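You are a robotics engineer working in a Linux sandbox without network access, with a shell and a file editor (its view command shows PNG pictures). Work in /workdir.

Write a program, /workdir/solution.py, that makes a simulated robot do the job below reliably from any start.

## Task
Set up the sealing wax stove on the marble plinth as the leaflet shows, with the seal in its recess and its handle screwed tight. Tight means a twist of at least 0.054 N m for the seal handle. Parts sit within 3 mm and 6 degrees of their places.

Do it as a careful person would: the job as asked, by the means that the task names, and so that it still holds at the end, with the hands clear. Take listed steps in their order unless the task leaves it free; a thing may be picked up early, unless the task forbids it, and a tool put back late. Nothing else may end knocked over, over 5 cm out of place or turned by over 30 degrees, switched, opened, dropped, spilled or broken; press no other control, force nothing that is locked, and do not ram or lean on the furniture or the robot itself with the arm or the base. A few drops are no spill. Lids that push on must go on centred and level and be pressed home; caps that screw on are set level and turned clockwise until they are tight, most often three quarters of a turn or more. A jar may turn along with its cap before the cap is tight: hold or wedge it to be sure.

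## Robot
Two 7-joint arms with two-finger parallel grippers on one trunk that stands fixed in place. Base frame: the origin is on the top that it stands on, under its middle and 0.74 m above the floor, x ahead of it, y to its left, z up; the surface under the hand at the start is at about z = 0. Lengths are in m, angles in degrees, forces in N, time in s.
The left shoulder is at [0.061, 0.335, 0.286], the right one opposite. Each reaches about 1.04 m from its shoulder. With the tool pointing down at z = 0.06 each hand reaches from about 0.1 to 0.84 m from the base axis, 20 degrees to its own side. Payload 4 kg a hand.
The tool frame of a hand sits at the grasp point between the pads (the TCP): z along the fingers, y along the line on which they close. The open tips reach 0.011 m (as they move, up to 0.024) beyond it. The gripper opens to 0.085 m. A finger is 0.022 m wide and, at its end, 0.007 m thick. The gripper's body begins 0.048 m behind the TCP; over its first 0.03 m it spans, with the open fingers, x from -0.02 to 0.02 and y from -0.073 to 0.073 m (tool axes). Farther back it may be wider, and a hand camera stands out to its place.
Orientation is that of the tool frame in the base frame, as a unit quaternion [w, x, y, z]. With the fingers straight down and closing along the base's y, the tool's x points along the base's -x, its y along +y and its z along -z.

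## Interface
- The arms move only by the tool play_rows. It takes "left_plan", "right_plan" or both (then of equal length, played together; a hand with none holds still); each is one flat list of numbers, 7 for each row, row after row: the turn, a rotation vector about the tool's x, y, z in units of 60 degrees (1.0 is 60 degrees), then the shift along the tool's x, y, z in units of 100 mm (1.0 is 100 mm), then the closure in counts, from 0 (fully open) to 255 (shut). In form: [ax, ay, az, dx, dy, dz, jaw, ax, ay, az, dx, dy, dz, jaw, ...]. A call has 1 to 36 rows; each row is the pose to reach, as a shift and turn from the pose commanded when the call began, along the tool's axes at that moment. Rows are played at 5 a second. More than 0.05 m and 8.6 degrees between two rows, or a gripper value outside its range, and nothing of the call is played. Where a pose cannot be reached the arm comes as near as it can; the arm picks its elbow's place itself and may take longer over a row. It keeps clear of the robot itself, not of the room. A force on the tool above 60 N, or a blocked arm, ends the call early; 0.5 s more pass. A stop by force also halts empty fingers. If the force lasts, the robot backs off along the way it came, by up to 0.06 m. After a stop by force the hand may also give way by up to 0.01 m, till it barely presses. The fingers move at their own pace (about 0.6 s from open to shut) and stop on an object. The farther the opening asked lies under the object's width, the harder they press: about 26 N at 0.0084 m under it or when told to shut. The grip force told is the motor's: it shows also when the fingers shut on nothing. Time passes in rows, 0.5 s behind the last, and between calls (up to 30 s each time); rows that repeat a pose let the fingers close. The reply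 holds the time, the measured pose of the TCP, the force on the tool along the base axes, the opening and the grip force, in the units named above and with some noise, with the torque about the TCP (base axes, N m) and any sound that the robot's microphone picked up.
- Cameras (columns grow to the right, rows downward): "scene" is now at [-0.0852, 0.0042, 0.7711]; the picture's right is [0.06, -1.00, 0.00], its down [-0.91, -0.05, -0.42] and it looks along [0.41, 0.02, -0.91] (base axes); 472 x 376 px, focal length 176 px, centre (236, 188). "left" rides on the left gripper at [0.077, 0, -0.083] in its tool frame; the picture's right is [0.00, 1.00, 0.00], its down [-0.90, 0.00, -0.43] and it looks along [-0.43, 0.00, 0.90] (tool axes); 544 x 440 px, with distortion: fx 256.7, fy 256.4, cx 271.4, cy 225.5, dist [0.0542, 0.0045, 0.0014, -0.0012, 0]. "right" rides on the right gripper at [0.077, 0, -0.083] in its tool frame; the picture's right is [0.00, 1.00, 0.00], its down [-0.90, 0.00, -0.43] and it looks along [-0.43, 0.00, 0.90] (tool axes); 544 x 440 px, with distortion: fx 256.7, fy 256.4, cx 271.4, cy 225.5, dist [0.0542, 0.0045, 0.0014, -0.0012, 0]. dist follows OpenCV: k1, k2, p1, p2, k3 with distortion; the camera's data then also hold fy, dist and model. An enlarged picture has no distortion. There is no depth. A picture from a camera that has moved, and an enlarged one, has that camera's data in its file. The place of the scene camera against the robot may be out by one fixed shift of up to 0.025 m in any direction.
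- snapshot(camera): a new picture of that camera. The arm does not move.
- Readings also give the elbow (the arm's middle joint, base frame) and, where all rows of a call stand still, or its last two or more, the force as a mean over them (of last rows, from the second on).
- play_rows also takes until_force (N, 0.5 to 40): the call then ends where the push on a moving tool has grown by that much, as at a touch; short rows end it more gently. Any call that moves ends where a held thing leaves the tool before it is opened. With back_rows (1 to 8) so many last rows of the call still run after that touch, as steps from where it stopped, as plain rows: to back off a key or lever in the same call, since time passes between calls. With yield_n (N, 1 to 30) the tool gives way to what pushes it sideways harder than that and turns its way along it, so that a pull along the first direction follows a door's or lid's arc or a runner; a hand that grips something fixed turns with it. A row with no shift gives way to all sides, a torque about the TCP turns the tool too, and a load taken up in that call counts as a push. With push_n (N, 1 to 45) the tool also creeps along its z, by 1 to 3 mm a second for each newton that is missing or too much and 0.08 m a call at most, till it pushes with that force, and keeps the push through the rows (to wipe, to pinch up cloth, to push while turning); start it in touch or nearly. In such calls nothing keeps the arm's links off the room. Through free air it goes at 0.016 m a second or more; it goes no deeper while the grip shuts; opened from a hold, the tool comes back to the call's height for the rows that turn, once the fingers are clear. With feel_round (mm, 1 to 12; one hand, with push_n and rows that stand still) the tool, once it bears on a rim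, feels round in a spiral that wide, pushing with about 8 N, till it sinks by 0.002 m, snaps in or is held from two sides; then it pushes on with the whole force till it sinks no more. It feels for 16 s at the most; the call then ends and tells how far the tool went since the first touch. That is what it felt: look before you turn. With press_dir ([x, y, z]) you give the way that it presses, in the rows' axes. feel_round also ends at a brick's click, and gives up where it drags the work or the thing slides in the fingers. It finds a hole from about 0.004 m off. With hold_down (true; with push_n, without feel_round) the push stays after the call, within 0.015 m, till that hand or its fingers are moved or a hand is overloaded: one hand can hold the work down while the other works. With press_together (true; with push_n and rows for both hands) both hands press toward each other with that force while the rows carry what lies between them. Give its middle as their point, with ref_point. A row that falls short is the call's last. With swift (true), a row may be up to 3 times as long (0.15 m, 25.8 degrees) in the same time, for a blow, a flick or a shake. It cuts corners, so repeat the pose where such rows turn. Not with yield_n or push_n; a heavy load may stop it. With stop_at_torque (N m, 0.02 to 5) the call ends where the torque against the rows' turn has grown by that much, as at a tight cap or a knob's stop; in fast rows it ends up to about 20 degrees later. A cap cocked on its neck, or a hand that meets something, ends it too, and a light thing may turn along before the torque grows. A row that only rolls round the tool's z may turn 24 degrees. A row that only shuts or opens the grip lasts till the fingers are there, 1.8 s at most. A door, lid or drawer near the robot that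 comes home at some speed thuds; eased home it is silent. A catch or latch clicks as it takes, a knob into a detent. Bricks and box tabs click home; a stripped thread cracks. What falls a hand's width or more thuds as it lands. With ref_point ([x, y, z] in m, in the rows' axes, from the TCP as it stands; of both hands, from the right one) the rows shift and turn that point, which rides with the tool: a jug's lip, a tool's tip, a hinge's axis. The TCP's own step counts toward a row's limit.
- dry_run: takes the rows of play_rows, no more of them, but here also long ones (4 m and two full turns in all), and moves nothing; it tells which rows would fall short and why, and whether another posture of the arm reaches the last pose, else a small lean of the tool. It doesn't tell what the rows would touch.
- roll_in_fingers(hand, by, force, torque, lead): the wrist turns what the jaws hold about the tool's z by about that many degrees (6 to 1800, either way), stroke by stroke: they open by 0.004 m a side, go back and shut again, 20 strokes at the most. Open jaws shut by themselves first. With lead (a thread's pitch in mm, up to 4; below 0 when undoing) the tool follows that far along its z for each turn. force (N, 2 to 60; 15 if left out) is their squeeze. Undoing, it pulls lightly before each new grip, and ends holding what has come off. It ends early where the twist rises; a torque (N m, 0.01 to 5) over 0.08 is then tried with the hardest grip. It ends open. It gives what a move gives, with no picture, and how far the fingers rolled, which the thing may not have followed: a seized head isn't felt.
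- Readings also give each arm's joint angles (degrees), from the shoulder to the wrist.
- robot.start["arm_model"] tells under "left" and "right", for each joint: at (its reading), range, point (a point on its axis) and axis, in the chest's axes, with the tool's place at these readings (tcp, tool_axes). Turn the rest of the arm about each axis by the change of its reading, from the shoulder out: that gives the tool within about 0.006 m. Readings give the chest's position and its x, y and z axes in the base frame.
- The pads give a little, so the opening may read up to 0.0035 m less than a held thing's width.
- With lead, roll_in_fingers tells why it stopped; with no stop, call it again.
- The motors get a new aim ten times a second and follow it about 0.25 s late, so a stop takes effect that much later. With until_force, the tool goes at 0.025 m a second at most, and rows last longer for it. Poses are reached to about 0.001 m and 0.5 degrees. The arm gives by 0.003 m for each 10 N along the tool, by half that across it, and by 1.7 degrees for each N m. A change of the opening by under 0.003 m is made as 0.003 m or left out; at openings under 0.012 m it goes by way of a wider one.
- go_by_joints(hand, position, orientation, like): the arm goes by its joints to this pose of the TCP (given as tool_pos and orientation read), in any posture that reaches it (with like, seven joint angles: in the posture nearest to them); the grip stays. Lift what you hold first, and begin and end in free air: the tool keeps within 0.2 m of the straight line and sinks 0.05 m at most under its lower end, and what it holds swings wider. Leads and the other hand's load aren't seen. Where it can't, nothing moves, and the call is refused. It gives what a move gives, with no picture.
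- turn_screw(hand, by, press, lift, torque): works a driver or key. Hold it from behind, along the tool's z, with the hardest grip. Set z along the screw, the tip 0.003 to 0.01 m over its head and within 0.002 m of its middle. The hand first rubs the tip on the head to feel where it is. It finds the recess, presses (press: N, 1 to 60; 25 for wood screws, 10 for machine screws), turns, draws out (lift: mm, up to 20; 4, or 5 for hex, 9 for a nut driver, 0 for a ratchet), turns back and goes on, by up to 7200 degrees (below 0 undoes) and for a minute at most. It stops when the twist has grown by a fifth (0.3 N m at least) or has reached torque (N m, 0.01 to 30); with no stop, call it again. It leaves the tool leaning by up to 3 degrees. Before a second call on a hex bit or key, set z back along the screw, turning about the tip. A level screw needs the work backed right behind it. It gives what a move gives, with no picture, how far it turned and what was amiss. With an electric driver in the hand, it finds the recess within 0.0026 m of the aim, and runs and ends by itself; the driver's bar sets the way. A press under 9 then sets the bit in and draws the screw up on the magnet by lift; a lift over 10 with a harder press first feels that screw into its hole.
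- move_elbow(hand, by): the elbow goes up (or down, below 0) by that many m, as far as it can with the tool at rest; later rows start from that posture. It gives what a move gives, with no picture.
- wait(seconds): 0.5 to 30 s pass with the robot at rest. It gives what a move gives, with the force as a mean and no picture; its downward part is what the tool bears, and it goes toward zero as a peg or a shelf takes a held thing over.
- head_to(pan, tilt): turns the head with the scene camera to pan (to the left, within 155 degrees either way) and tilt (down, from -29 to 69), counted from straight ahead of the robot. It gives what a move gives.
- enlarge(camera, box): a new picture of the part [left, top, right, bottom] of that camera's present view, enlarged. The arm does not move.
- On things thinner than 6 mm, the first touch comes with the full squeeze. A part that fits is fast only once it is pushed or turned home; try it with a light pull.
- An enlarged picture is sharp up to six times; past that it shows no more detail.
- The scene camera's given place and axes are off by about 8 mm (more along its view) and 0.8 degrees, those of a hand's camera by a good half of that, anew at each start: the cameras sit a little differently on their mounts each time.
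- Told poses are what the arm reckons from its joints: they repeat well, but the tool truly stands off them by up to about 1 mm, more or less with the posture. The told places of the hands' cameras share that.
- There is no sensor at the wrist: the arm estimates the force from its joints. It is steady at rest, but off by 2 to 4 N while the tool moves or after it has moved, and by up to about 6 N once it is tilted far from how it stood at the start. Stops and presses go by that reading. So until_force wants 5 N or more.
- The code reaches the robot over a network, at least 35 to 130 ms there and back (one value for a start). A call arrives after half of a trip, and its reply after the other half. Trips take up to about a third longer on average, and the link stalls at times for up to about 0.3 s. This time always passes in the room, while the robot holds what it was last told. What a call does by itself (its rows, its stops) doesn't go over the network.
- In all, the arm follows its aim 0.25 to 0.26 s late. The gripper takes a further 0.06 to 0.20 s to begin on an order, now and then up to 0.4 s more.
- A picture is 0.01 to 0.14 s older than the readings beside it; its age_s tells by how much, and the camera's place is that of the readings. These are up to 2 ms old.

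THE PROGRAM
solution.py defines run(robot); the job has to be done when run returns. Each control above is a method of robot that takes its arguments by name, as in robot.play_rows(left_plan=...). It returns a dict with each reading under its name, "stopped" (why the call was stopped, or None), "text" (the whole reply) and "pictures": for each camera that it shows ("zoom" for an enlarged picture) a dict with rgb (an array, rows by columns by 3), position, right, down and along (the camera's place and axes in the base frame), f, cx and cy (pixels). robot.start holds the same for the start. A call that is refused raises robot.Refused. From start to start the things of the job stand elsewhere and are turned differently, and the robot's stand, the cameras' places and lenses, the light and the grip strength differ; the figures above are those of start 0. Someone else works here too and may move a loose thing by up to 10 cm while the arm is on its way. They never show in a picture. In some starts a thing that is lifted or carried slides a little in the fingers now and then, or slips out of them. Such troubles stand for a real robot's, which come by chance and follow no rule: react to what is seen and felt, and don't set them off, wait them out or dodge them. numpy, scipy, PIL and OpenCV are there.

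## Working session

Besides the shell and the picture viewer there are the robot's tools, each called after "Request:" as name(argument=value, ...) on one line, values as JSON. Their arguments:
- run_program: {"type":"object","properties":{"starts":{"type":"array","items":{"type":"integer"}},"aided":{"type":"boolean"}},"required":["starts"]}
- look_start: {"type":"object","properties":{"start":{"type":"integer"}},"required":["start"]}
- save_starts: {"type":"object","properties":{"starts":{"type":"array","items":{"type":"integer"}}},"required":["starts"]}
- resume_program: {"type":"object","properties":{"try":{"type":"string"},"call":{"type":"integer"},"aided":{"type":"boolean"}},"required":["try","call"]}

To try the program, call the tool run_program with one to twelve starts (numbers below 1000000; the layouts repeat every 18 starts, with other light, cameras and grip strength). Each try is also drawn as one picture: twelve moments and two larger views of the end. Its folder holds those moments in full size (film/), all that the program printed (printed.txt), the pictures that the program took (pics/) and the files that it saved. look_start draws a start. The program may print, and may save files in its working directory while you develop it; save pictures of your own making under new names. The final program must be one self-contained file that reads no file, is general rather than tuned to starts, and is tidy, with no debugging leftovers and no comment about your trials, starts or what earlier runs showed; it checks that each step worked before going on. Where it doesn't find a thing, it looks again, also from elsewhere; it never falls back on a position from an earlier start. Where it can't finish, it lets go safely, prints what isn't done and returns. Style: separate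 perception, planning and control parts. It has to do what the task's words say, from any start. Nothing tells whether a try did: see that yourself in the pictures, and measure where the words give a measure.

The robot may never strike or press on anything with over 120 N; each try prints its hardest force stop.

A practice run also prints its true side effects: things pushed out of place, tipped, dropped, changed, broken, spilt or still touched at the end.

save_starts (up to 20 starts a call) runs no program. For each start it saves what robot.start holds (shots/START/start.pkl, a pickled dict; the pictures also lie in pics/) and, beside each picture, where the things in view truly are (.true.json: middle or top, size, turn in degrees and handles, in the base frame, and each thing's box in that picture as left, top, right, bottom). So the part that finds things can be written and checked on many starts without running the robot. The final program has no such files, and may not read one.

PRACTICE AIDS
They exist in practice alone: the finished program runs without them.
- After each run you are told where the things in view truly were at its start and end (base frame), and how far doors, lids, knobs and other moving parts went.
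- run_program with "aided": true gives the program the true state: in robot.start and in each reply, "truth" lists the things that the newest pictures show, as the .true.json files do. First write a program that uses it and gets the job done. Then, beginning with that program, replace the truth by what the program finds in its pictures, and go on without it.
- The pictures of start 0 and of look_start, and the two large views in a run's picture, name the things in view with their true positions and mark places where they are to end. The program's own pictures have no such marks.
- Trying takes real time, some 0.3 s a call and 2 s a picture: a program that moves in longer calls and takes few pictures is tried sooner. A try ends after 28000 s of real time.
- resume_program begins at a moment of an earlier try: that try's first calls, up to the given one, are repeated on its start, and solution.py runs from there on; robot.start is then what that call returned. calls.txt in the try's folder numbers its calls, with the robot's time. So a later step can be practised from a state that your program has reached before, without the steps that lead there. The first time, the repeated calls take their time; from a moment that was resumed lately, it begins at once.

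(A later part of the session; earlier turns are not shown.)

```bash
cd /workdir && cat src/30_planning.py
```

```text
# ======================================================================================
# Planning: what the arms reach, how to hold a part, where to put it, and the way there
# ======================================================================================

SHOULDERS = {"left": np.array([0.061, 0.335, 0.286]), "right": np.array([0.061, -0.335, 0.286])}
TABLE_HALVES = {"left": np.array([0.20, 0.16, 0.0]), "right": np.array([0.20, -0.21, 0.0])}
UPPER_ARM, FOREARM, WRIST_TO_TOOL = 0.421, 0.3144, 0.3095
FINGER_PLAY = 9  # mm that the jaws open wider than a part
STAND_OFF = at(0, 0, -70)  # where the hand waits before a grasp and after it
ROW_SHIFT, ROW_TURN = 0.04, 8.0

TRUNK = Shape("trunk", [Round(DARK, [(0, 45), (800, 45)]), Block(DARK, (300, 200, 800), at(-130, 0, 400))]
              + [Round(WHITE, [(0, 50), (340, 50)], shift(shoulder * [1, 1, 0])) for shoulder in SHOULDERS.values()])

# The pads close on point, where the part is width wide; their tips reach one of bites beyond it
# and one of offsets to the side (all mm).
Hold = namedtuple("Hold", "point width bites offsets", defaults=[(0,)])
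# The holds are in order of preference. The part sinks by depth (mm) into its seat, with the tool
# leaning by lean at most. Between two grasps it can be set down on the board at any of tilts.
Handling = namedtuple("Handling", "holds depth lean tilts")
HANDLING = {
    TEA_LIGHT: Handling([Hold((0, 0, 8), 38, (6, 1, -1), (0, 5, -5))], 5, 15, (0, 15, 90)),
    PILLAR: Handling([Hold((0, 0, 45), 12, (10, 4), (0, 6, -6))], 9, 62, (0, 90)),
    PLATE: Handling([Hold((0, 0, 4), 58, (7, 2))], 9, 15, (0,)),
    SPOON: Handling([Hold((-58, 0, 8.7), 12, (6, 3.5))], 9, 25, (0,)),
    HEAD: Handling([Hold((0, 0, 7), 24, (5, 2, -1), (0, 4, -4))], 6, 15, (0, 15, 30, 90, 125)),
    HANDLE: Handling([Hold((0, 0, 57), 29, (10, 6), (0, 5, -5)), Hold((0, 0, 7), 19, (6, 4), (0, 5, -5))],
                     4, 3, (0, 84)),
}

Posture = namedtuple("Posture", "stretch elbow forward bend roll")
Grip = namedtuple("Grip", "pose width")  # the tool's pose in the part's frame, and the part's width in mm
Transfer = namedtuple("Transfer", "side grip goal")


def lean_of(tools):
    return angle_between(tools[..., :3, 2], -Z)


def raised(pose, height):
    return shift(height * Z) @ pose


def posture(side, tools):
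    """How the arm stands for these tool poses with its elbow up.

    forward is the upper arm's lean, bend the wrist's, and roll the last joint's reading.
    """
    along_tool = tools[..., :3, 2]
    line = tools[..., :3, 3] - WRIST_TO_TOOL * along_tool - SHOULDERS[side]
    stretch, along = length(line), unit(line)
    hinge = unit(np.cross(Z, along))
    to_elbow = ((UPPER_ARM ** 2 - FOREARM ** 2 + stretch ** 2) / (2 * stretch))[..., None]
    elbow = to_elbow * along + np.sqrt(np.maximum(UPPER_ARM ** 2 - to_elbow ** 2, 0)) * np.cross(along, hinge)
    wrist_axis = unit(np.cross(line - elbow, along_tool) + 1e-6 * hinge)
    wrist_axis *= np.where((wrist_axis * hinge).sum(-1) < 0, -1, 1)[..., None]
    roll = np.arctan2(*((tools[..., :3, 0] * axis).sum(-1) for axis in (wrist_axis, np.cross(along_tool, wrist_axis))))
    return Posture(stretch, elbow + SHOULDERS[side], 90 - angle_between(elbow, np.cross(hinge, Z)),
                   angle_between(line - elbow, along_tool), np.degrees(roll) * -np.sign(SHOULDERS[side][1]))


def strain(side, tools, roll_before=0.0):
    """The cost of standing at these tool poses: it grows towards the arm's limits and is infinite past them."""
    stretch, elbow, forward, bend, roll = posture(side, tools)
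    from_mast = np.cross(unit((elbow - SHOULDERS[side]) * [1, 1, 0]), SHOULDERS[side])[..., 2]
    from_mast = np.where(elbow[..., 1] / SHOULDERS[side][1] < 0.6, abs(from_mast), 1)
    cost = (lean_of(tools) / 40) ** 2 + ((roll - roll_before) / 200) ** 2
    for value, easy, limit in ((stretch, 0.30, 0.254), (stretch, 0.55, 0.70), (forward, 10, -15),
                               (bend, 90, 112), (abs(roll), 105, 168), (from_mast, 0.16, 0.10)):
        share = np.maximum((value - easy) / (limit - easy), 0)
        cost += np.where(share > 1, np.inf, 2 * share ** 2)
    return cost


def hand_points(tool, gap_mm):
    """Points on the hand, and the margin that each wants: the farther from the tips, the more."""
    skin = hand(gap_mm).skin
    return carry(tool, skin), 0.06 * (skin[:, 2].max() - skin[:, 2])


def obstacles(scene, *left_out):
    fixed = [scene.board, scene.leaflet_room()] if scene.board else []
    return [Thing(TRUNK, np.eye(4))] + fixed + scene.others(*left_out)


def clearance(things, points, margins=0.0):
    """How far the points stay from the table and the things, beyond their margins."""
    margins = np.broadcast_to(margins, len(points))
    least = (points[:, 2] - margins).min()
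    for thing in things:
        near = length(points - thing.middle) - thing.shape.radius - margins < least
        if near.any():
            least = min(least, (thing.distance(points[near]) - margins[near]).min())
    return least


def crowding(things, tool, width):
    """The cost of coming to this pose and closing the hand there: infinite where it would run into something."""
    least = np.inf
    for pose, gap_mm in ((tool, width + FINGER_PLAY), (tool, width), (tool @ STAND_OFF, width + FINGER_PLAY)):
        least = min(least, clearance(things, *hand_points(pose, gap_mm)))
        if least < -1.5 * MM:
            return np.inf
    return 2 * np.exp((0.5 - least / MM) / 1.5)


def grasps(thing):
    """The grips in which the thing can be taken from above, and their costs."""
    order, up = thing.shape.order, thing.pose[2, :3]
    first = unit(np.cross(up, Z)) if order == 0 and abs(up[2]) < 0.95 else Y
    frames = []
    for spin in range(0, 360, {0: 15, 1: 180, 4: 90}[order]):
        closing = carry(turn(Z, spin), first)
        if abs(closing @ up) < 0.5:
            down = unit(closing * (closing @ up) - up)
            frames.append(np.eye(4))
            frames[-1][:3, :3] = np.c_[np.cross(closing, down), closing, down]
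    grips, costs = [], []
    for rank, hold in enumerate(HANDLING[thing.shape].holds):
        for lean, bite, offset in product(range(-60, 61, 10), hold.bites, hold.offsets):
            approach = turn(Y, lean) @ at(offset, 0, bite - tip_reach(hold.width * MM) / MM)
            grips += [Grip(pose, hold.width) for pose in at(*hold.point) @ np.reshape(frames, (-1, 4, 4)) @ approach]
            costs += [2 * rank + 0.08 * (hold.bites[0] - bite) + 0.05 * abs(offset)] * len(frames)
    behind_fingers = [max(0, -carry(inverse(grip.pose), thing.shape.middle)[0]) for grip in grips]
    return grips, np.array(costs) + 40 * np.array(behind_fingers)


@dataclass
class Goals:
    """Poses to bring a part to, their costs, and how far the tool may lean there."""
    poses: np.ndarray
    costs: np.ndarray
    lean: float = 70.0


def seat_goals(shape, seat):
    poses = np.array([seat @ turn(Z, spin) for spin in range(0, 360, 360 // shape.order if shape.order else 15)])
    return Goals(poses, np.zeros(len(poses)), HANDLING[shape].lean)


def open_places(scene, thing, count=5):
    """Places on the board with room all round for the hand, near the thing and the plinth."""
    grid = product(span(-0.10, 0.06, 0.02), span(-0.36, 0.36, 0.02), [BOARD_TOP + 8 * MM])
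    places = carry(scene.board.pose, np.array(list(grid)))
    others = scene.others(thing)
    room = np.min([other.distance(places) for other in others], 0) - thing.shape.radius
    tools = np.array([shift(place + 0.06 * Z) @ turn(X, 180) for place in places])
    costs = np.minimum(*(strain(side, tools) for side in SHOULDERS)) + np.exp((0.04 - room) / 0.012)
    for anchor in [thing] + [other for other in others if other.shape is PLINTH]:
        costs += 2 * length(places - anchor.middle)
    chosen = []
    for k in np.argsort(costs):
        if len(chosen) < count and room[k] > 0.012 and all(length(places[k] - place) > 0.07 for place, _ in chosen):
            chosen.append((places[k], costs[k]))
    return chosen


def regrasp_strain(pose):
    """How hard it is to come at a lying thing from between above and its top, so as to set it upright."""
    slanted = shift(pose[:3, 3]) @ turn(*aligning(Z, Z + pose[:3, 2]))
    tools = np.array([slanted @ turn(Z, heading(pose[:3, 2]) + yaw) @ turn(X, 180) for yaw in (0, 180)])
    return min(6, *(strain(side, tools).min() for side in SHOULDERS))


def staging_goals(scene, thing):
    """Poses on the open board in which the thing can wait for another grasp; the more upright the better."""
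    axis, tilt = aligning(Z, thing.pose[:3, 2])
    poses, costs = [], []
    for (place, cost), new_tilt in product(open_places(scene, thing), HANDLING[thing.shape].tilts):
        if new_tilt < tilt + 14:
            rest = Thing(thing.shape, turn(axis, new_tilt - tilt) @ thing.pose)
            rest.pose = shift([*-rest.middle[:2], BOARD_TOP - rest.bottom]) @ rest.pose
            for yaw in range(0, 360, 30):
                poses.append(shift(place * [1, 1, 0]) @ turn(Z, yaw) @ rest.pose)
                costs.append(cost + new_tilt / 8 + (regrasp_strain(poses[-1]) if new_tilt > 45 else 0))
    return Goals(np.reshape(poses, (-1, 4, 4)), np.array(costs))


@lru_cache(maxsize=None)
def hand_corners(gap_mm):
    skin = hand(gap_mm).skin
    return skin[ConvexHull(skin).vertices].astype(np.float32)


def transfers(scene, thing, goals, tools, held=None):
    """Ways to bring the thing to one of the goals, the best first.

    tools maps each arm that may do it to its present pose; held is the grip if it has the thing already.
    """
    things, known = obstacles(scene, thing), {}
    grips, grip_costs = ([held], 0) if held else grasps(thing)
    if not grips or not len(goals.poses):
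        return

    def stance(side, poses, roll_before):
        return (strain(side, poses, roll_before) + strain(side, poses @ STAND_OFF, roll_before)) / 2

    def crowded(tool, width):
        key = (width, *np.round(tool[:3] * [50, 50, 50, 2000]).ravel())
        if key not in known:
            known[key] = crowding(things, tool, width)
        return known[key]

    poses = np.array([grip.pose for grip in grips])
    picks, puts = thing.pose @ poses, goals.poses[:, None] @ poses
    possible = np.nonzero(lean_of(puts) <= goals.lean)
    lowest = (puts[possible][:, 2, :3].astype(np.float32) @ hand_corners(grips[0].width).T).min(1)
    possible = tuple(index[lowest + puts[possible][:, 2, 3] > BOARD_TOP] for index in possible)
    costs = np.full((len(tools), *puts.shape[:2]), np.inf)
    for k, (side, tool) in enumerate(tools.items()):
        costs[k][possible] = stance(side, puts[possible], posture(side, picks).roll[possible[1]])
        costs[k] += goals.costs[:, None] + grip_costs + effort(picks, puts) / 2
        if not held:
            costs[k] += stance(side, picks, posture(side, tool).roll) + effort(tool, picks)
    pick_checked, put_checked = np.full(len(grips), bool(held)), np.zeros(puts.shape[:2], bool)
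    while len(known) < 2000:
        arm, goal, grasp = np.unravel_index(costs.argmin(), costs.shape)
        width = grips[grasp].width
        if np.isinf(costs[arm, goal, grasp]):
            return
        if not pick_checked[grasp]:
            fits = thing.distance(hand_points(picks[grasp], width + FINGER_PLAY)[0]).min() > 2 * MM
            costs[:, :, grasp] += crowded(picks[grasp], width) if fits else np.inf
            pick_checked[grasp] = True
        elif not put_checked[goal, grasp]:
            costs[:, goal, grasp] += crowded(puts[goal, grasp], width)
            put_checked[goal, grasp] = True
        else:
            yield Transfer(list(tools)[arm], grips[grasp], goals.poses[goal])
            alike = effort(puts[goal, grasp], puts) if held else effort(picks[grasp], picks)
            costs[arm] = np.where(alike < 0.05, np.inf, costs[arm])


def effort(a, b):
    """A rough cost of moving the tool between two poses."""
    cosine = ((a[..., :3, :3] * b[..., :3, :3]).sum((-1, -2)) - 1) / 2
    return np.arccos(np.clip(cosine, -1, 1)) / 6 + length(a[..., :3, 3] - b[..., :3, 3])


def apart(a, b):
    """The distance and the angle between two poses."""
    return length(a[:3, 3] - b[:3, 3]), length(rotation_vector(inverse(a) @ b))


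def line(start, end, step=ROW_SHIFT):
    """The poses of a straight move, one for each row."""
    distance, angle = apart(start, end)
    turning = rotation_vector(inverse(start) @ end)
    count = max(1, int(np.ceil(max(distance / step, angle / ROW_TURN))))
    return [shift((end - start)[:3, 3] * share) @ start @ turn(turning, share)
            for share in np.arange(1, count + 1) / count]


def swing(side, start, end, roll, bulge, haste):
    """The poses of a move round the arm's base, turning the way that keeps the last joint off its stops.

    The wrist's way bulges outward by bulge. With haste 1 the hand turns early, with -1 late.
    """
    base = SHOULDERS[side] * [1, 1, 0]

    def polar(pose):
        axis, lean = aligning(-Z, pose[:3, 2])
        wrist = pose[:3, 3] - WRIST_TO_TOOL * pose[:3, 2] - base
        yaw = heading((turn(axis, -lean) @ pose)[:3, 0])
        return np.r_[length(wrist[:2]), heading(wrist), pose[2, 3], yaw, axis * lean]

    def pose_at(change, share):
        hump = share * (1 - share)
        radius, azimuth, z = (first + change * share)[:3]
        yaw, *lean = (first + change * (share + haste * hump))[3:]
        pose = turn(lean) @ turn(Z, yaw) @ turn(X, 180)
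        wrist = base + carry(turn(Z, azimuth), (radius + 4 * bulge * hump) * X)
        return shift((wrist + WRIST_TO_TOOL * pose[:3, 2]) * [1, 1, 0] + z * Z) @ pose

    def last_roll(change):
        rolls = np.unwrap(posture(side, np.array([pose_at(change, share) for share in shares])).roll, period=360)
        return abs(rolls[-1] + 360 * np.round((roll - rolls[0]) / 360))

    first, shares = polar(start), np.linspace(0, 1, 25)
    change = polar(end) - first
    change[3] = wrap(change[3])
    change = min((change + 360 * laps * np.eye(7)[3] for laps in (0, 1, -1)), key=last_roll)
    rough = [pose_at(change, share) for share in shares]
    rows = np.cumsum([0] + [max(np.divide(apart(a, b), [ROW_SHIFT, ROW_TURN])) for a, b in zip(rough, rough[1:])])
    return [pose_at(change, share) for share in np.interp(span(0, rows[-1], 1), rows, shares)[1:]]


def routes(side, start, end, roll, things, gap_mm, load):
    """Low ways from start to end that keep the hand, and the points of its load, clear of the things."""
    def room(tool):
        points, margins = hand_points(tool, gap_mm)
        return clearance(things, np.vstack([points[::3], carry(tool, load)]), np.r_[margins[::3], np.zeros(len(load))])

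    if effort(start, end) < 0.04:
        yield line(start, end)
    for bulge, haste in product((0, 0.08), (0, -1, 1)):
        for height in min(start[2, 3], end[2, 3]) + np.arange(0, 0.22, 0.025):
            above_start, above_end = (raised(pose, max(0, height - pose[2, 3])) for pose in (start, end))
            across, wanted = swing(side, above_start, above_end, roll, bulge, haste), 18 * MM
            if height > max(start[2, 3], end[2, 3]) + 0.05:
                wanted = min(wanted, room(above_start) - MM, room(above_end) - MM)
            if across and all(room(tool) > wanted for tool in [above_start] + across):
                up = line(start, above_start) + [above_start] if height > start[2, 3] + MM else []
                down = [above_end] + line(above_end, end) if height > end[2, 3] + MM else []
                if posture(side, np.array(across)).stretch.min() > 0.248:
                    yield up + across + down
                    break


def vantage(point, height, yaw=0.0, lean=0.0):
    """The tool pose that puts the camera so high, looking at point from the side given by yaw."""
    tool = turn(Z, yaw) @ turn(Y, lean) @ turn(X, 180)
    camera = tool @ CAMERA_MOUNT
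    eye = point + camera[:3, 2] * (height - point[2]) / camera[2, 2]
    return shift(eye - camera[:3, 3]) @ tool


def vantages(sides, point, height, yaws, leans):
    """For each yaw that can be had, the arm and the tool pose that look at point most easily."""
    for yaw in yaws:
        side, tool = min(((side, vantage(point, height, yaw, lean)) for side, lean in product(sides, leans)),
                         key=lambda option: strain(*option))
        if np.isfinite(strain(side, tool)):
            yield side, tool


def lookouts(sides, point):
    """Where to search the table from: over the point first, then over both halves, from one side after another."""
    aims = [point * [1, 1, 0]] + sorted(TABLE_HALVES.values(), key=lambda aim: length(aim - point))
    for yaw, aim in product((0, 90, -90, 180), aims):
        yield from vantages(sides, aim, 0.40, [yaw], (-12, 7))


def parking(side):
    outward = np.sign(SHOULDERS[side][1])
    return shift([0.30, 0.58 * outward, 0.22]) @ turn(Z, 30 * outward) @ turn(X, 180)
```

```bash
cd /workdir && cat src/40_control.py
```

```text
# ======================================================================================
# Control: moving the arms, holding things, and taking pictures
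# ======================================================================================

WIDE_OPEN = 85  # mm
TOUCH = 8  # N
WIDE_BOX, FINGER_BOX = [50, 0, 494, 359], [121, 196, 421, 439]


class Trouble(Exception):
    """A step has gone wrong, and may be tried again."""


class Refusal(Trouble):
    """The robot wouldn't take a call."""


class Slipped(Trouble):
    """What a hand held is no longer in it."""


class Arm:
    """One arm with its hand and camera. It shares the latest readings with the other arm."""

    def __init__(self, robot, side, readings):
        self.robot, self.side, self.readings = robot, side, readings
        self.camera = Camera(CAMERA_MOUNT)
        self.opening = WIDE_OPEN  # what the jaws are told, in mm
        self.load, self.grip = None, None
        self.at_rest = True

    def reading(self, name):
        return self.readings[f"{self.side}_{name}"]

    @property
    def pose(self):
        w, *vector = self.reading("orientation")
        return shift(self.reading("tool_pos")) @ turn(Rotation.from_quat([*vector, w]).as_rotvec(degrees=True))

    @property
    def gap(self):
        return self.reading("finger_gap")

    def call(self, control, **arguments):
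        try:
            reply = getattr(self.robot, control)(**arguments)
        except self.robot.Refused as refusal:
            raise Refusal(f"{control} was refused: {refusal}") from refusal
        self.readings.update(reply)
        return reply

    def act(self, control, **arguments):
        """Makes a call that moves the arm, keeps track of its load, and tells why it was stopped, if it was."""
        stopped = self.call(control, **arguments)["stopped"]
        self.at_rest = False
        if self.load:
            self.load.pose = self.pose @ inverse(self.grip.pose)
            if not self.holds(self.grip.width):
                self.load = None
                raise Slipped("it is no longer in the fingers")
        return stopped

    def holds(self, width):
        return -4.5 < self.gap / MM - width < 2.5

    def rows(self, poses):
        """The poses as the plan of a call that begins now."""
        into, rows, turning = inverse(self.pose), [], np.zeros(3)
        for pose in poses:
            short = rotation_vector(into @ pose)
            turning = min((short, short - 360 * unit(short)), key=lambda way: length(way - turning))
            rows += [*turning / 60, *(into @ pose)[:3, 3] / 0.1, 255 * (1 - self.opening / 85.5)]
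        return {f"{self.side}_plan": [float(value) for value in rows]}

    def reaches(self, poses):
        return "every row is in reach" in self.call("dry_run", **self.rows(poses[::-1][::1 + len(poses) // 36][::-1]))

    def follow(self, poses, **options):
        for first in range(0, len(poses), 36):
            if stopped := self.act("play_rows", **self.rows(poses[first:first + 36]), **options):
                return stopped
        return None

    def move(self, poses):
        stopped = self.follow(poses)
        distance, angle = apart(self.pose, poses[-1])
        if stopped or distance > 6 * MM or angle > 4:
            raise Trouble(f"the {self.side} hand fell short of its aim ({stopped})")

    def move_to(self, target):
        self.move(line(self.pose, target))

    def creep(self, via, target, step, tolerance):
        """Goes by way of via to the target, but stops at a touch. Tells whether it came within tolerance."""
        poses = line(self.pose, via) + [via] + line(via, target, step)
        for _ in range(2):
            self.follow(poses, until_force=TOUCH)
            if apart(self.pose, target)[0] < tolerance:
                return True
            poses = line(self.pose, target, 2 * MM)
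        return False

    def feel_way_in(self):
        """Feels round for the opening on whose rim the load bears, and pushes it down into it."""
        down = [float(value) for value in -self.pose[2, :3]]
        self.act("play_rows", **self.rows([self.pose] * 3), push_n=11, feel_round=4, press_dir=down)

    def set_jaws(self, opening):
        self.opening = opening
        self.act("play_rows", **self.rows([self.pose] * 2))
        self.at_rest = True

    def raise_elbow(self):
        sag = posture(self.side, self.pose).elbow[2] - self.reading("elbow")[2]
        if sag > 0.025:
            with suppress(Refusal):
                self.act("move_elbow", hand=self.side, by=float(sag))

    def picture(self, box):
        if not self.at_rest:
            self.set_jaws(self.opening)
        return self.call("enlarge", camera=self.side, box=[float(value) for value in box])["pictures"]["zoom"]

    def view(self, box):
        picture = self.picture(box)
        return View(picture, self.camera, self.pose, self.gap)

    def look(self, point, radius):
        """An enlarged view of a ball about point; a wide one if that is out of sight."""
        return self.view(self.camera.box(self.pose, point, radius) or WIDE_BOX)


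class Arms:
    """Both arms in the scene. While one works, the other waits at its side of the table."""

    def __init__(self, robot, scene):
        readings = dict(robot.start)
        self.scene, self.by_side = scene, {side: Arm(robot, side, readings) for side in SHOULDERS}

    def __iter__(self):
        return iter(self.by_side.values())

    def other(self, arm):
        return next(other for other in self if other is not arm)

    def travel(self, arm, target, opening=None, then=()):
        """Takes a hand to the target, if there is a clear way and the poses in then are in reach from there."""
        other, opening = self.other(arm), arm.opening if opening is None else opening
        things = obstacles(self.scene, arm.load) + [Thing(hand(round(other.gap / MM)), other.pose)]
        load = carry(inverse(arm.grip.pose), arm.load.shape.skin[::4]) if arm.load else np.zeros((0, 3))
        gap_mm = arm.grip.width if arm.load else min(arm.opening, opening)
        for path in islice(routes(arm.side, arm.pose, target, arm.reading("joint angles")[6], things, gap_mm, load), 4):
            if arm.reaches(path + list(then)):
                arm.opening = min(arm.opening, opening)
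                arm.move(path)
                arm.raise_elbow()
                arm.opening = opening
                return True
        return False

    def park(self, arm):
        if apart(arm.pose, parking(arm.side))[0] > 0.03 and not self.travel(arm, parking(arm.side)):
            raise Trouble(f"the {arm.side} arm finds no way to its side")

    def take_turn(self, side):
        arm = self.by_side[side]
        self.park(self.other(arm))
        return arm
```

```bash
cd /workdir && cat src/50_job.py
```

```text
# ======================================================================================
# The job: finding the parts, and setting them in their seats in the leaflet's order
# ======================================================================================

# Each part with its seat in the plinth's frame.
LEAFLET_STEPS = [(TEA_LIGHT, at(RING_X, 0, 24))] + [(PILLAR, at(RING_X + x, y, 15)) for x, y in CORNERS]
LEAFLET_STEPS += [(PLATE, at(RING_X, 0, 72)), (SPOON, at(RING_X, 0, 80)),
                  (HEAD, at(RECESS_X, 0, 18)), (HANDLE, at(RECESS_X, 0, 41))]
SCREWED_HOME = at(RECESS_X, 0, 36)
THREAD_PITCH, TIGHT = 1.25, 0.15  # mm, N m
LIFT, HOVER = 45 * MM, 35 * MM
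PLAIN = 0.58  # a fit with this much support leaves no doubt


class Watcher:
    """Keeps the scene true to what the hand cameras see."""

    def __init__(self, arms, scene):
        self.arms, self.scene = arms, scene
        self.plinth, self.seated = Thing(PLINTH, np.eye(4)), {}

    def survey(self, parts):
        """Looks over the table with both hands, and finds the board, the plinth and the parts."""
        wide = self.find_board()
        holders = [thing for thing in self.scene.things if thing.shape is HOLDER]
        for pillar, holder in zip([part for part in parts if part.shape is PILLAR], holders):
            self.scene.record(pillar, holder.pose @ at(0, 0, 2), [])
        order = [PILLAR, PLINTH, PLATE, TEA_LIGHT, SPOON, HANDLE, HEAD]
        things = sorted([self.plinth] + parts, key=lambda thing: order.index(thing.shape))
        for thing in [thing for thing in things if thing not in self.scene.things and not self.identify(thing, wide)]:
            thing.pose = self.scene.board.pose
            with suppress(Trouble):
                self.search(thing)

    def find_board(self):
        """Calibrates the cameras and places the board; gives each arm's wide view."""
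        pad_pictures = {arm: [arm.picture(FINGER_BOX)] for arm in self.arms}
        for offset in np.array([(0, 0, 0), (0.04, -0.05, 0), (0.04, 0.05, 0)]):
            wide = {}
            for arm in sorted(self.arms, key=lambda arm: abs(arm.pose[1, 3])):
                self.arms.travel(arm, vantage(TABLE_HALVES[arm.side] + offset, 0.43, lean=7))
            for arm in self.arms:
                picture = arm.picture(WIDE_BOX)
                pad_pictures[arm].append(arm.picture(FINGER_BOX))
                nominal = Camera(CAMERA_MOUNT, board_blue(picture["rgb"]))
                mount, _ = max((calibrate(pads, nominal, arm.gap) for pads in pad_pictures[arm]), key=lambda c: c[1])
                arm.camera = Camera(mount, nominal.blue)
                wide[arm] = View(picture, arm.camera, arm.pose, arm.gap)
            if self.scene.find_board(list(wide.values())) > 0.28:
                return wide
        self.scene.board = None
        raise Trouble("the board isn't to be seen")

    def accept(self, thing, found, views):
        """Records a fit if the views bear it out, for which less will do where the thing was expected."""
        expected = thing in self.scene.things and effort(thing.pose, found.pose) < 0.012
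        if not self.scene.is_real(thing.shape, found, self.scene.others(thing, *self.riders(thing)), expected):
            return False
        self.scene.record(thing, found.pose, views)
        for part, place in self.seated.items():
            part.pose = self.plinth.pose @ place
        return True

    def riders(self, thing):
        return list(self.seated) if thing is self.plinth else []

    def identify(self, thing, wide):
        """Whether the thing is at one of the places that look like it in the arms' wide views."""
        shape, others, sightings = thing.shape, self.scene.others(thing, *self.riders(thing)), []
        for rough in self.scene.spot(shape, list(wide.values()), others)[:4]:
            middle = carry(rough, shape.middle)
            for arm in sorted(wide, key=lambda arm: length(arm.pose[:3, 3] - middle)):
                if box := arm.camera.box(arm.pose, middle, 1.25 * shape.radius + 15 * MM):
                    views = [arm.view(box)]
                    found = self.scene.recognise(shape, rough, views, others)
                    if found.support[0] > PLAIN and self.accept(thing, found, views):
                        return True
                    sightings.append((found, views))
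        return any(self.accept(thing, *sighting) for sighting in sorted(sightings, key=lambda s: -s[0].support[0]))

    def search(self, thing):
        """Looks for a thing that isn't where it was, from one lookout after another."""
        free = [arm.side for arm in self.arms if not arm.load]
        for side, tool in lookouts(free, thing.middle):
            arm = self.arms.take_turn(side)
            if self.arms.travel(arm, tool, WIDE_OPEN):
                arm.set_jaws(WIDE_OPEN)
                if self.identify(thing, {arm: arm.view(WIDE_BOX)}):
                    return
        raise Trouble(f"the {thing.shape.name} isn't to be seen")

    def lose(self, thing):
        self.scene.things = self.scene.others(thing)

    def know(self, thing):
        if thing not in self.scene.things:
            self.search(thing)

    def locate(self, arm, part):
        """Places a part exactly, from close by."""
        views, others = [arm.look(part.middle, part.shape.radius + 25 * MM)], self.scene.others(part)
        if part in self.seated:
            self.sight_plinth(arm, views[0])
            return
        found = self.scene.settle(part.shape, part.pose, views, others)
        if part.shape is HEAD or found.support[0] < PLAIN:
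            if found.support[0] > 0.25 and length(carry(found.pose, part.shape.middle) - part.middle) < 7 * MM:
                views = part.views[-2:] + views
            found = self.scene.recognise(part.shape, part.pose, views, others)
        if found.support[-1] < 0.4 and self.identify(part, {arm: arm.view(WIDE_BOX)}):
            return
        if not self.accept(part, found, views):
            self.lose(part)
            raise Trouble("it is no longer where it was")

    def sight_plinth(self, arm, view):
        """Places the plinth exactly from a close view."""
        found = self.scene.settle(PLINTH, self.plinth.pose, [view], self.scene.others(self.plinth))
        if not self.accept(self.plinth, found, [view]):
            self.lose(self.plinth)
            self.identify(self.plinth, {arm: arm.view(WIDE_BOX)})
            raise Trouble("the plinth is no longer where it was")

    def sight_load(self, arm, view, resting=False):
        """Finds how the load sits in the fingers."""
        part, others = arm.load, self.scene.others(arm.load)
        axes = turn(Z, heading(arm.pose[:3, 1]) - 90)[:3, :3]
        firm = (2, 0.5, 0.3, 0.5, 0.5, 0.5) if resting else (0.2, 0.2, 0.2, 0.2, 0.2, 0.2)
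        found = fit(part.shape, part.pose, [view], firm, 0, others, axes)
        slid = fit(part.shape, part.pose, [view], (2, 0.5, 5, 2, 12, 2), 8 * MM, others, axes)
        part.pose = (slid if slid.support[0] > max(0.45, found.support[0] + 0.12) else found).pose
        arm.grip = arm.grip._replace(pose=inverse(part.pose) @ arm.pose)

    def observers(self, point, aslant=False):
        """Gives an arm that sees the point from close by, and then one from each other side in turn."""
        yield from [arm for arm in self.arms if length(arm.pose[:3, 3] - point) < 0.14 and not aslant]
        height, leans = (0.14, (25, 35)) if aslant else (0.19, (0, 15))
        for side, tool in vantages(SHOULDERS, point, point[2] + height, (90, -90, 0, 180), leans):
            arm = self.arms.take_turn(side)
            if self.arms.travel(arm, tool, WIDE_OPEN):
                yield arm

    def handle_height(self, handle):
        """How far the handle stands above its place on the stud, by a slanting look."""
        for arm in self.observers(handle.middle, aslant=True):
            view = arm.look(handle.middle, HANDLE.radius + 25 * MM)
            self.sight_plinth(arm, view)
            found = fit(HANDLE, handle.pose, [view], (0.3, 0.3, 5, 0.5, 0.5, 0.5), 5 * MM, self.scene.others(handle))
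            if found.support[0] > 0.3:
                return found.pose[2, 3] - handle.pose[2, 3]
        raise Trouble("it isn't to be seen on its stud")

    def is_seated(self, part):
        """Whether a part shows in its seat, at the first look or the second. If not, it counts as loose again."""
        views, others = [], self.scene.others(part)
        for arm in islice(self.observers(part.middle), 2):
            views.append(arm.look(part.middle, part.shape.radius + 35 * MM))
            self.sight_plinth(arm, views[-1])
            found = fit(part.shape, part.pose, views[-1:], (2, 2, 1, 4, 4, 4), 5 * MM, others)
            axes = slice(0 if part.shape.order else 2, 3)
            turned = angle_between(found.pose[:3, axes].T, part.pose[:3, axes].T).max()
            off = length(carry(found.pose, part.shape.middle) - part.middle)
            if found.support[0] > 0.3 and off < 2 * MM and turned < 4.5:
                return True
        del self.seated[part]
        if views:
            self.scene.record(part, fit(part.shape, part.pose, views, (6, 6, 6, 12, 12, 12), 8 * MM, others).pose, views)
        return False


class Builder:
    """Carries the steps out, checks each, and tries again where one has gone wrong."""

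    def __init__(self, robot):
        self.scene = Scene()
        self.arms = Arms(robot, self.scene)
        self.watcher = Watcher(self.arms, self.scene)
        self.plinth, self.seated = self.watcher.plinth, self.watcher.seated
        self.steps = {Thing(shape, np.eye(4)): place for shape, place in LEAFLET_STEPS}
        self.bad_picks, self.misses, self.tight = [], 0, False

    def build(self):
        """Works through the steps, and goes back to any that a last look finds undone."""
        self.watcher.survey(list(self.steps))
        for _ in range(3):
            for part, place in self.steps.items():
                if part not in self.seated:
                    self.install(part, place)
            if all(self.watcher.is_seated(part) for part in self.steps if part.shape in (SPOON, PLATE)):
                return

    def install(self, part, place):
        self.bad_picks, self.misses = [], 0
        for _ in range(14):
            try:
                self.watcher.know(self.plinth)
                if part not in self.seated:
                    self.bring(part, place)
                elif part.shape is HANDLE:
                    self.screw_in(self.fetch(part, place))
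                if part in self.seated and self.is_done(part):
                    return
            except Trouble as trouble:
                print(f"{part.shape.name}: {trouble}")
                if isinstance(trouble, Slipped):
                    self.watcher.lose(part)
        raise Trouble(f"the {part.shape.name} won't go into its seat")

    def is_done(self, part):
        if not self.watcher.is_seated(part):
            return False
        if part.shape is HANDLE:
            self.tight = self.tight and self.watcher.handle_height(part) < 2 * MM
            return self.tight
        return True

    def bring(self, part, place):
        """One try at the seat. A part that is held badly for it, or has missed it twice, is set down instead."""
        arm = next((arm for arm in self.arms if arm.load), None)
        if not arm:
            arm = self.fetch(part, place)
            arm.move_to(raised(arm.pose, LIFT))
        place = self.carry_to_seat(arm, place) if self.misses < 2 else None
        if place is None:
            self.set_down(arm)
            return
        self.misses += 1
        if self.insert(arm, place):
            self.seated[part], part.pose = place, self.plinth.pose @ place
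            if part.shape is HANDLE:
                self.screw_in(arm)
            else:
                self.let_go(arm, arm.grip.width)

    def plans(self, part, place, arms):
        """Transfers of a lying part: to its seat, or else to where it can be taken anew."""
        tools = {arm.side: arm.pose for arm in arms}
        for goals in (lambda: seat_goals(part.shape, self.plinth.pose @ place), lambda: staging_goals(self.scene, part)):
            untried = (transfer for transfer in transfers(self.scene, part, goals(), tools) if not any(
                side == transfer.side and effort(pick, part.pose @ transfer.grip.pose) < 0.05 for side, pick in self.bad_picks))
            yield from islice(untried, 5)

    def fetch(self, part, place):
        """Goes to the part, looks at it from close by, and grips it. Gives the arm that has it."""
        self.watcher.know(part)
        looked_from = None
        for _ in range(5):
            for side, grip, _ in self.plans(part, place, self.arms):
                arm, pick = self.arms.take_turn(side), part.pose @ grip.pose
                if looked_from == side and effort(arm.pose, pick @ STAND_OFF) < 0.06:
                    self.pick(arm, part, grip)
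                    return arm
                if self.arms.travel(arm, pick @ STAND_OFF, grip.width + FINGER_PLAY, then=[pick]):
                    self.watcher.locate(arm, part)
                    looked_from = side
                    break
                self.bad_picks.append((side, pick))
            else:
                break
        if part not in self.seated:
            self.watcher.lose(part)
        self.bad_picks = []
        raise Trouble("no hand can get at it")

    def pick(self, arm, part, grip):
        pick, arm.opening = part.pose @ grip.pose, grip.width + FINGER_PLAY
        arrived = arm.creep(pick @ at(0, 0, -55), pick, 10 * MM, 2 * MM)
        if arrived:
            arm.set_jaws(0)
        if not arrived or not arm.holds(grip.width):
            self.bad_picks.append((arm.side, pick))
            self.let_go(arm, grip.width)
            raise Trouble("the fingers didn't get hold of it")
        arm.load, arm.grip = part, grip._replace(pose=inverse(part.pose) @ arm.pose)
        self.watcher.sight_load(arm, arm.look(part.middle, part.shape.radius + 12 * MM), resting=True)

    def let_go(self, arm, width):
        arm.load = None
        arm.set_jaws(width + FINGER_PLAY)
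        arm.move_to(arm.pose @ STAND_OFF)

    def carry_to(self, arm, goals, height):
        """Carries the load to so high above the best of the goals that it can get to, and gives that one."""
        self.arms.take_turn(arm.side)
        for transfer in islice(transfers(self.scene, arm.load, goals, {arm.side: arm.pose}, arm.grip), 4):
            put = transfer.goal @ arm.grip.pose
            if self.arms.travel(arm, raised(put, height), then=[put]):
                return transfer.goal
        return None

    def carry_to_seat(self, arm, place):
        goal = self.carry_to(arm, seat_goals(arm.load.shape, self.plinth.pose @ place), HOVER)
        return None if goal is None else inverse(self.plinth.pose) @ goal

    def aim(self, arm, place):
        """The tool pose that seats the load, by a look at both it and the plinth."""
        part = arm.load
        between = (part.middle + carry(self.plinth.pose, place[:3, 3] * [1, 1, 0] + PLINTH_TOP * MM * Z)) / 2
        view = arm.look(between, max(55 * MM, part.shape.radius + 25 * MM))
        self.watcher.sight_load(arm, view)
        self.watcher.sight_plinth(arm, view)
        return self.plinth.pose @ place @ arm.grip.pose

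    def insert(self, arm, place):
        """Lowers the load into its seat from above it; tells whether it went in."""
        depth = HANDLING[arm.load.shape].depth * MM
        put = self.aim(arm, place)
        if effort(raised(put, HOVER), arm.pose) > 0.03:
            raise Trouble("it or the plinth has shifted")
        if arm.creep(raised(put, HOVER), raised(put, depth + 7 * MM), 10 * MM, 2 * MM):
            put = self.aim(arm, place)
            if arm.creep(raised(put, depth + 6 * MM), raised(put, -3 * MM), 2 * MM, 3 * MM + depth / 2):
                return True
            if arm.pose[2, 3] - put[2, 3] < depth + 5 * MM:
                arm.feel_way_in()
            if arm.pose[2, 3] - put[2, 3] < depth / 2:
                return True
        arm.move_to(raised(put, HOVER))
        return False

    def set_down(self, arm):
        """Sets the load down on the open board, to take it anew."""
        part = arm.load
        goal = self.carry_to(arm, staging_goals(self.scene, part), HOVER)
        if goal is None:
            self.misses = 0
            raise Trouble("there is no room to set it down")
        self.watcher.sight_load(arm, arm.look(part.middle, part.shape.radius + 12 * MM))
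        landing = raised(arm.pose, BOARD_TOP - part.bottom)
        arm.creep(arm.pose, raised(landing, 8 * MM), 10 * MM, 2 * MM)
        arm.creep(arm.pose, raised(landing, -8 * MM), 2 * MM, 14 * MM)
        self.let_go(arm, arm.grip.width)
        part.views, self.bad_picks, self.misses = [], [], 0
        self.watcher.locate(arm, part)

    def screw_in(self, arm):
        """Rolls the held handle down its stud until the twist rises."""
        handle, arm.load = arm.load, None
        self.tight = bool(arm.act("roll_in_fingers", hand=arm.side, by=1800, lead=THREAD_PITCH, force=15, torque=TIGHT))
        self.seated[handle], handle.pose = SCREWED_HOME, self.plinth.pose @ SCREWED_HOME
        self.let_go(arm, arm.grip.width)

    def withdraw(self):
        """Lays down whatever is still held, and takes both hands clear."""
        for arm in self.arms:
            with suppress(Trouble):
                if arm.load:
                    self.set_down(arm)
        for arm in self.arms:
            with suppress(Trouble):
                self.arms.park(arm)


def run(robot):
    builder = Builder(robot)
    try:
        builder.build()
    except Trouble as trouble:
        print(f"Stopped: {trouble}")
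    builder.withdraw()
    undone = [f"the {part.shape.name} isn't in its place" for part in builder.steps if part not in builder.seated]
    undone += [] if builder.tight else ["the seal's handle isn't tight"]
    print(f"Not done: {'; '.join(undone)}." if undone else "The stove is set up and the seal's handle is tight.")
```

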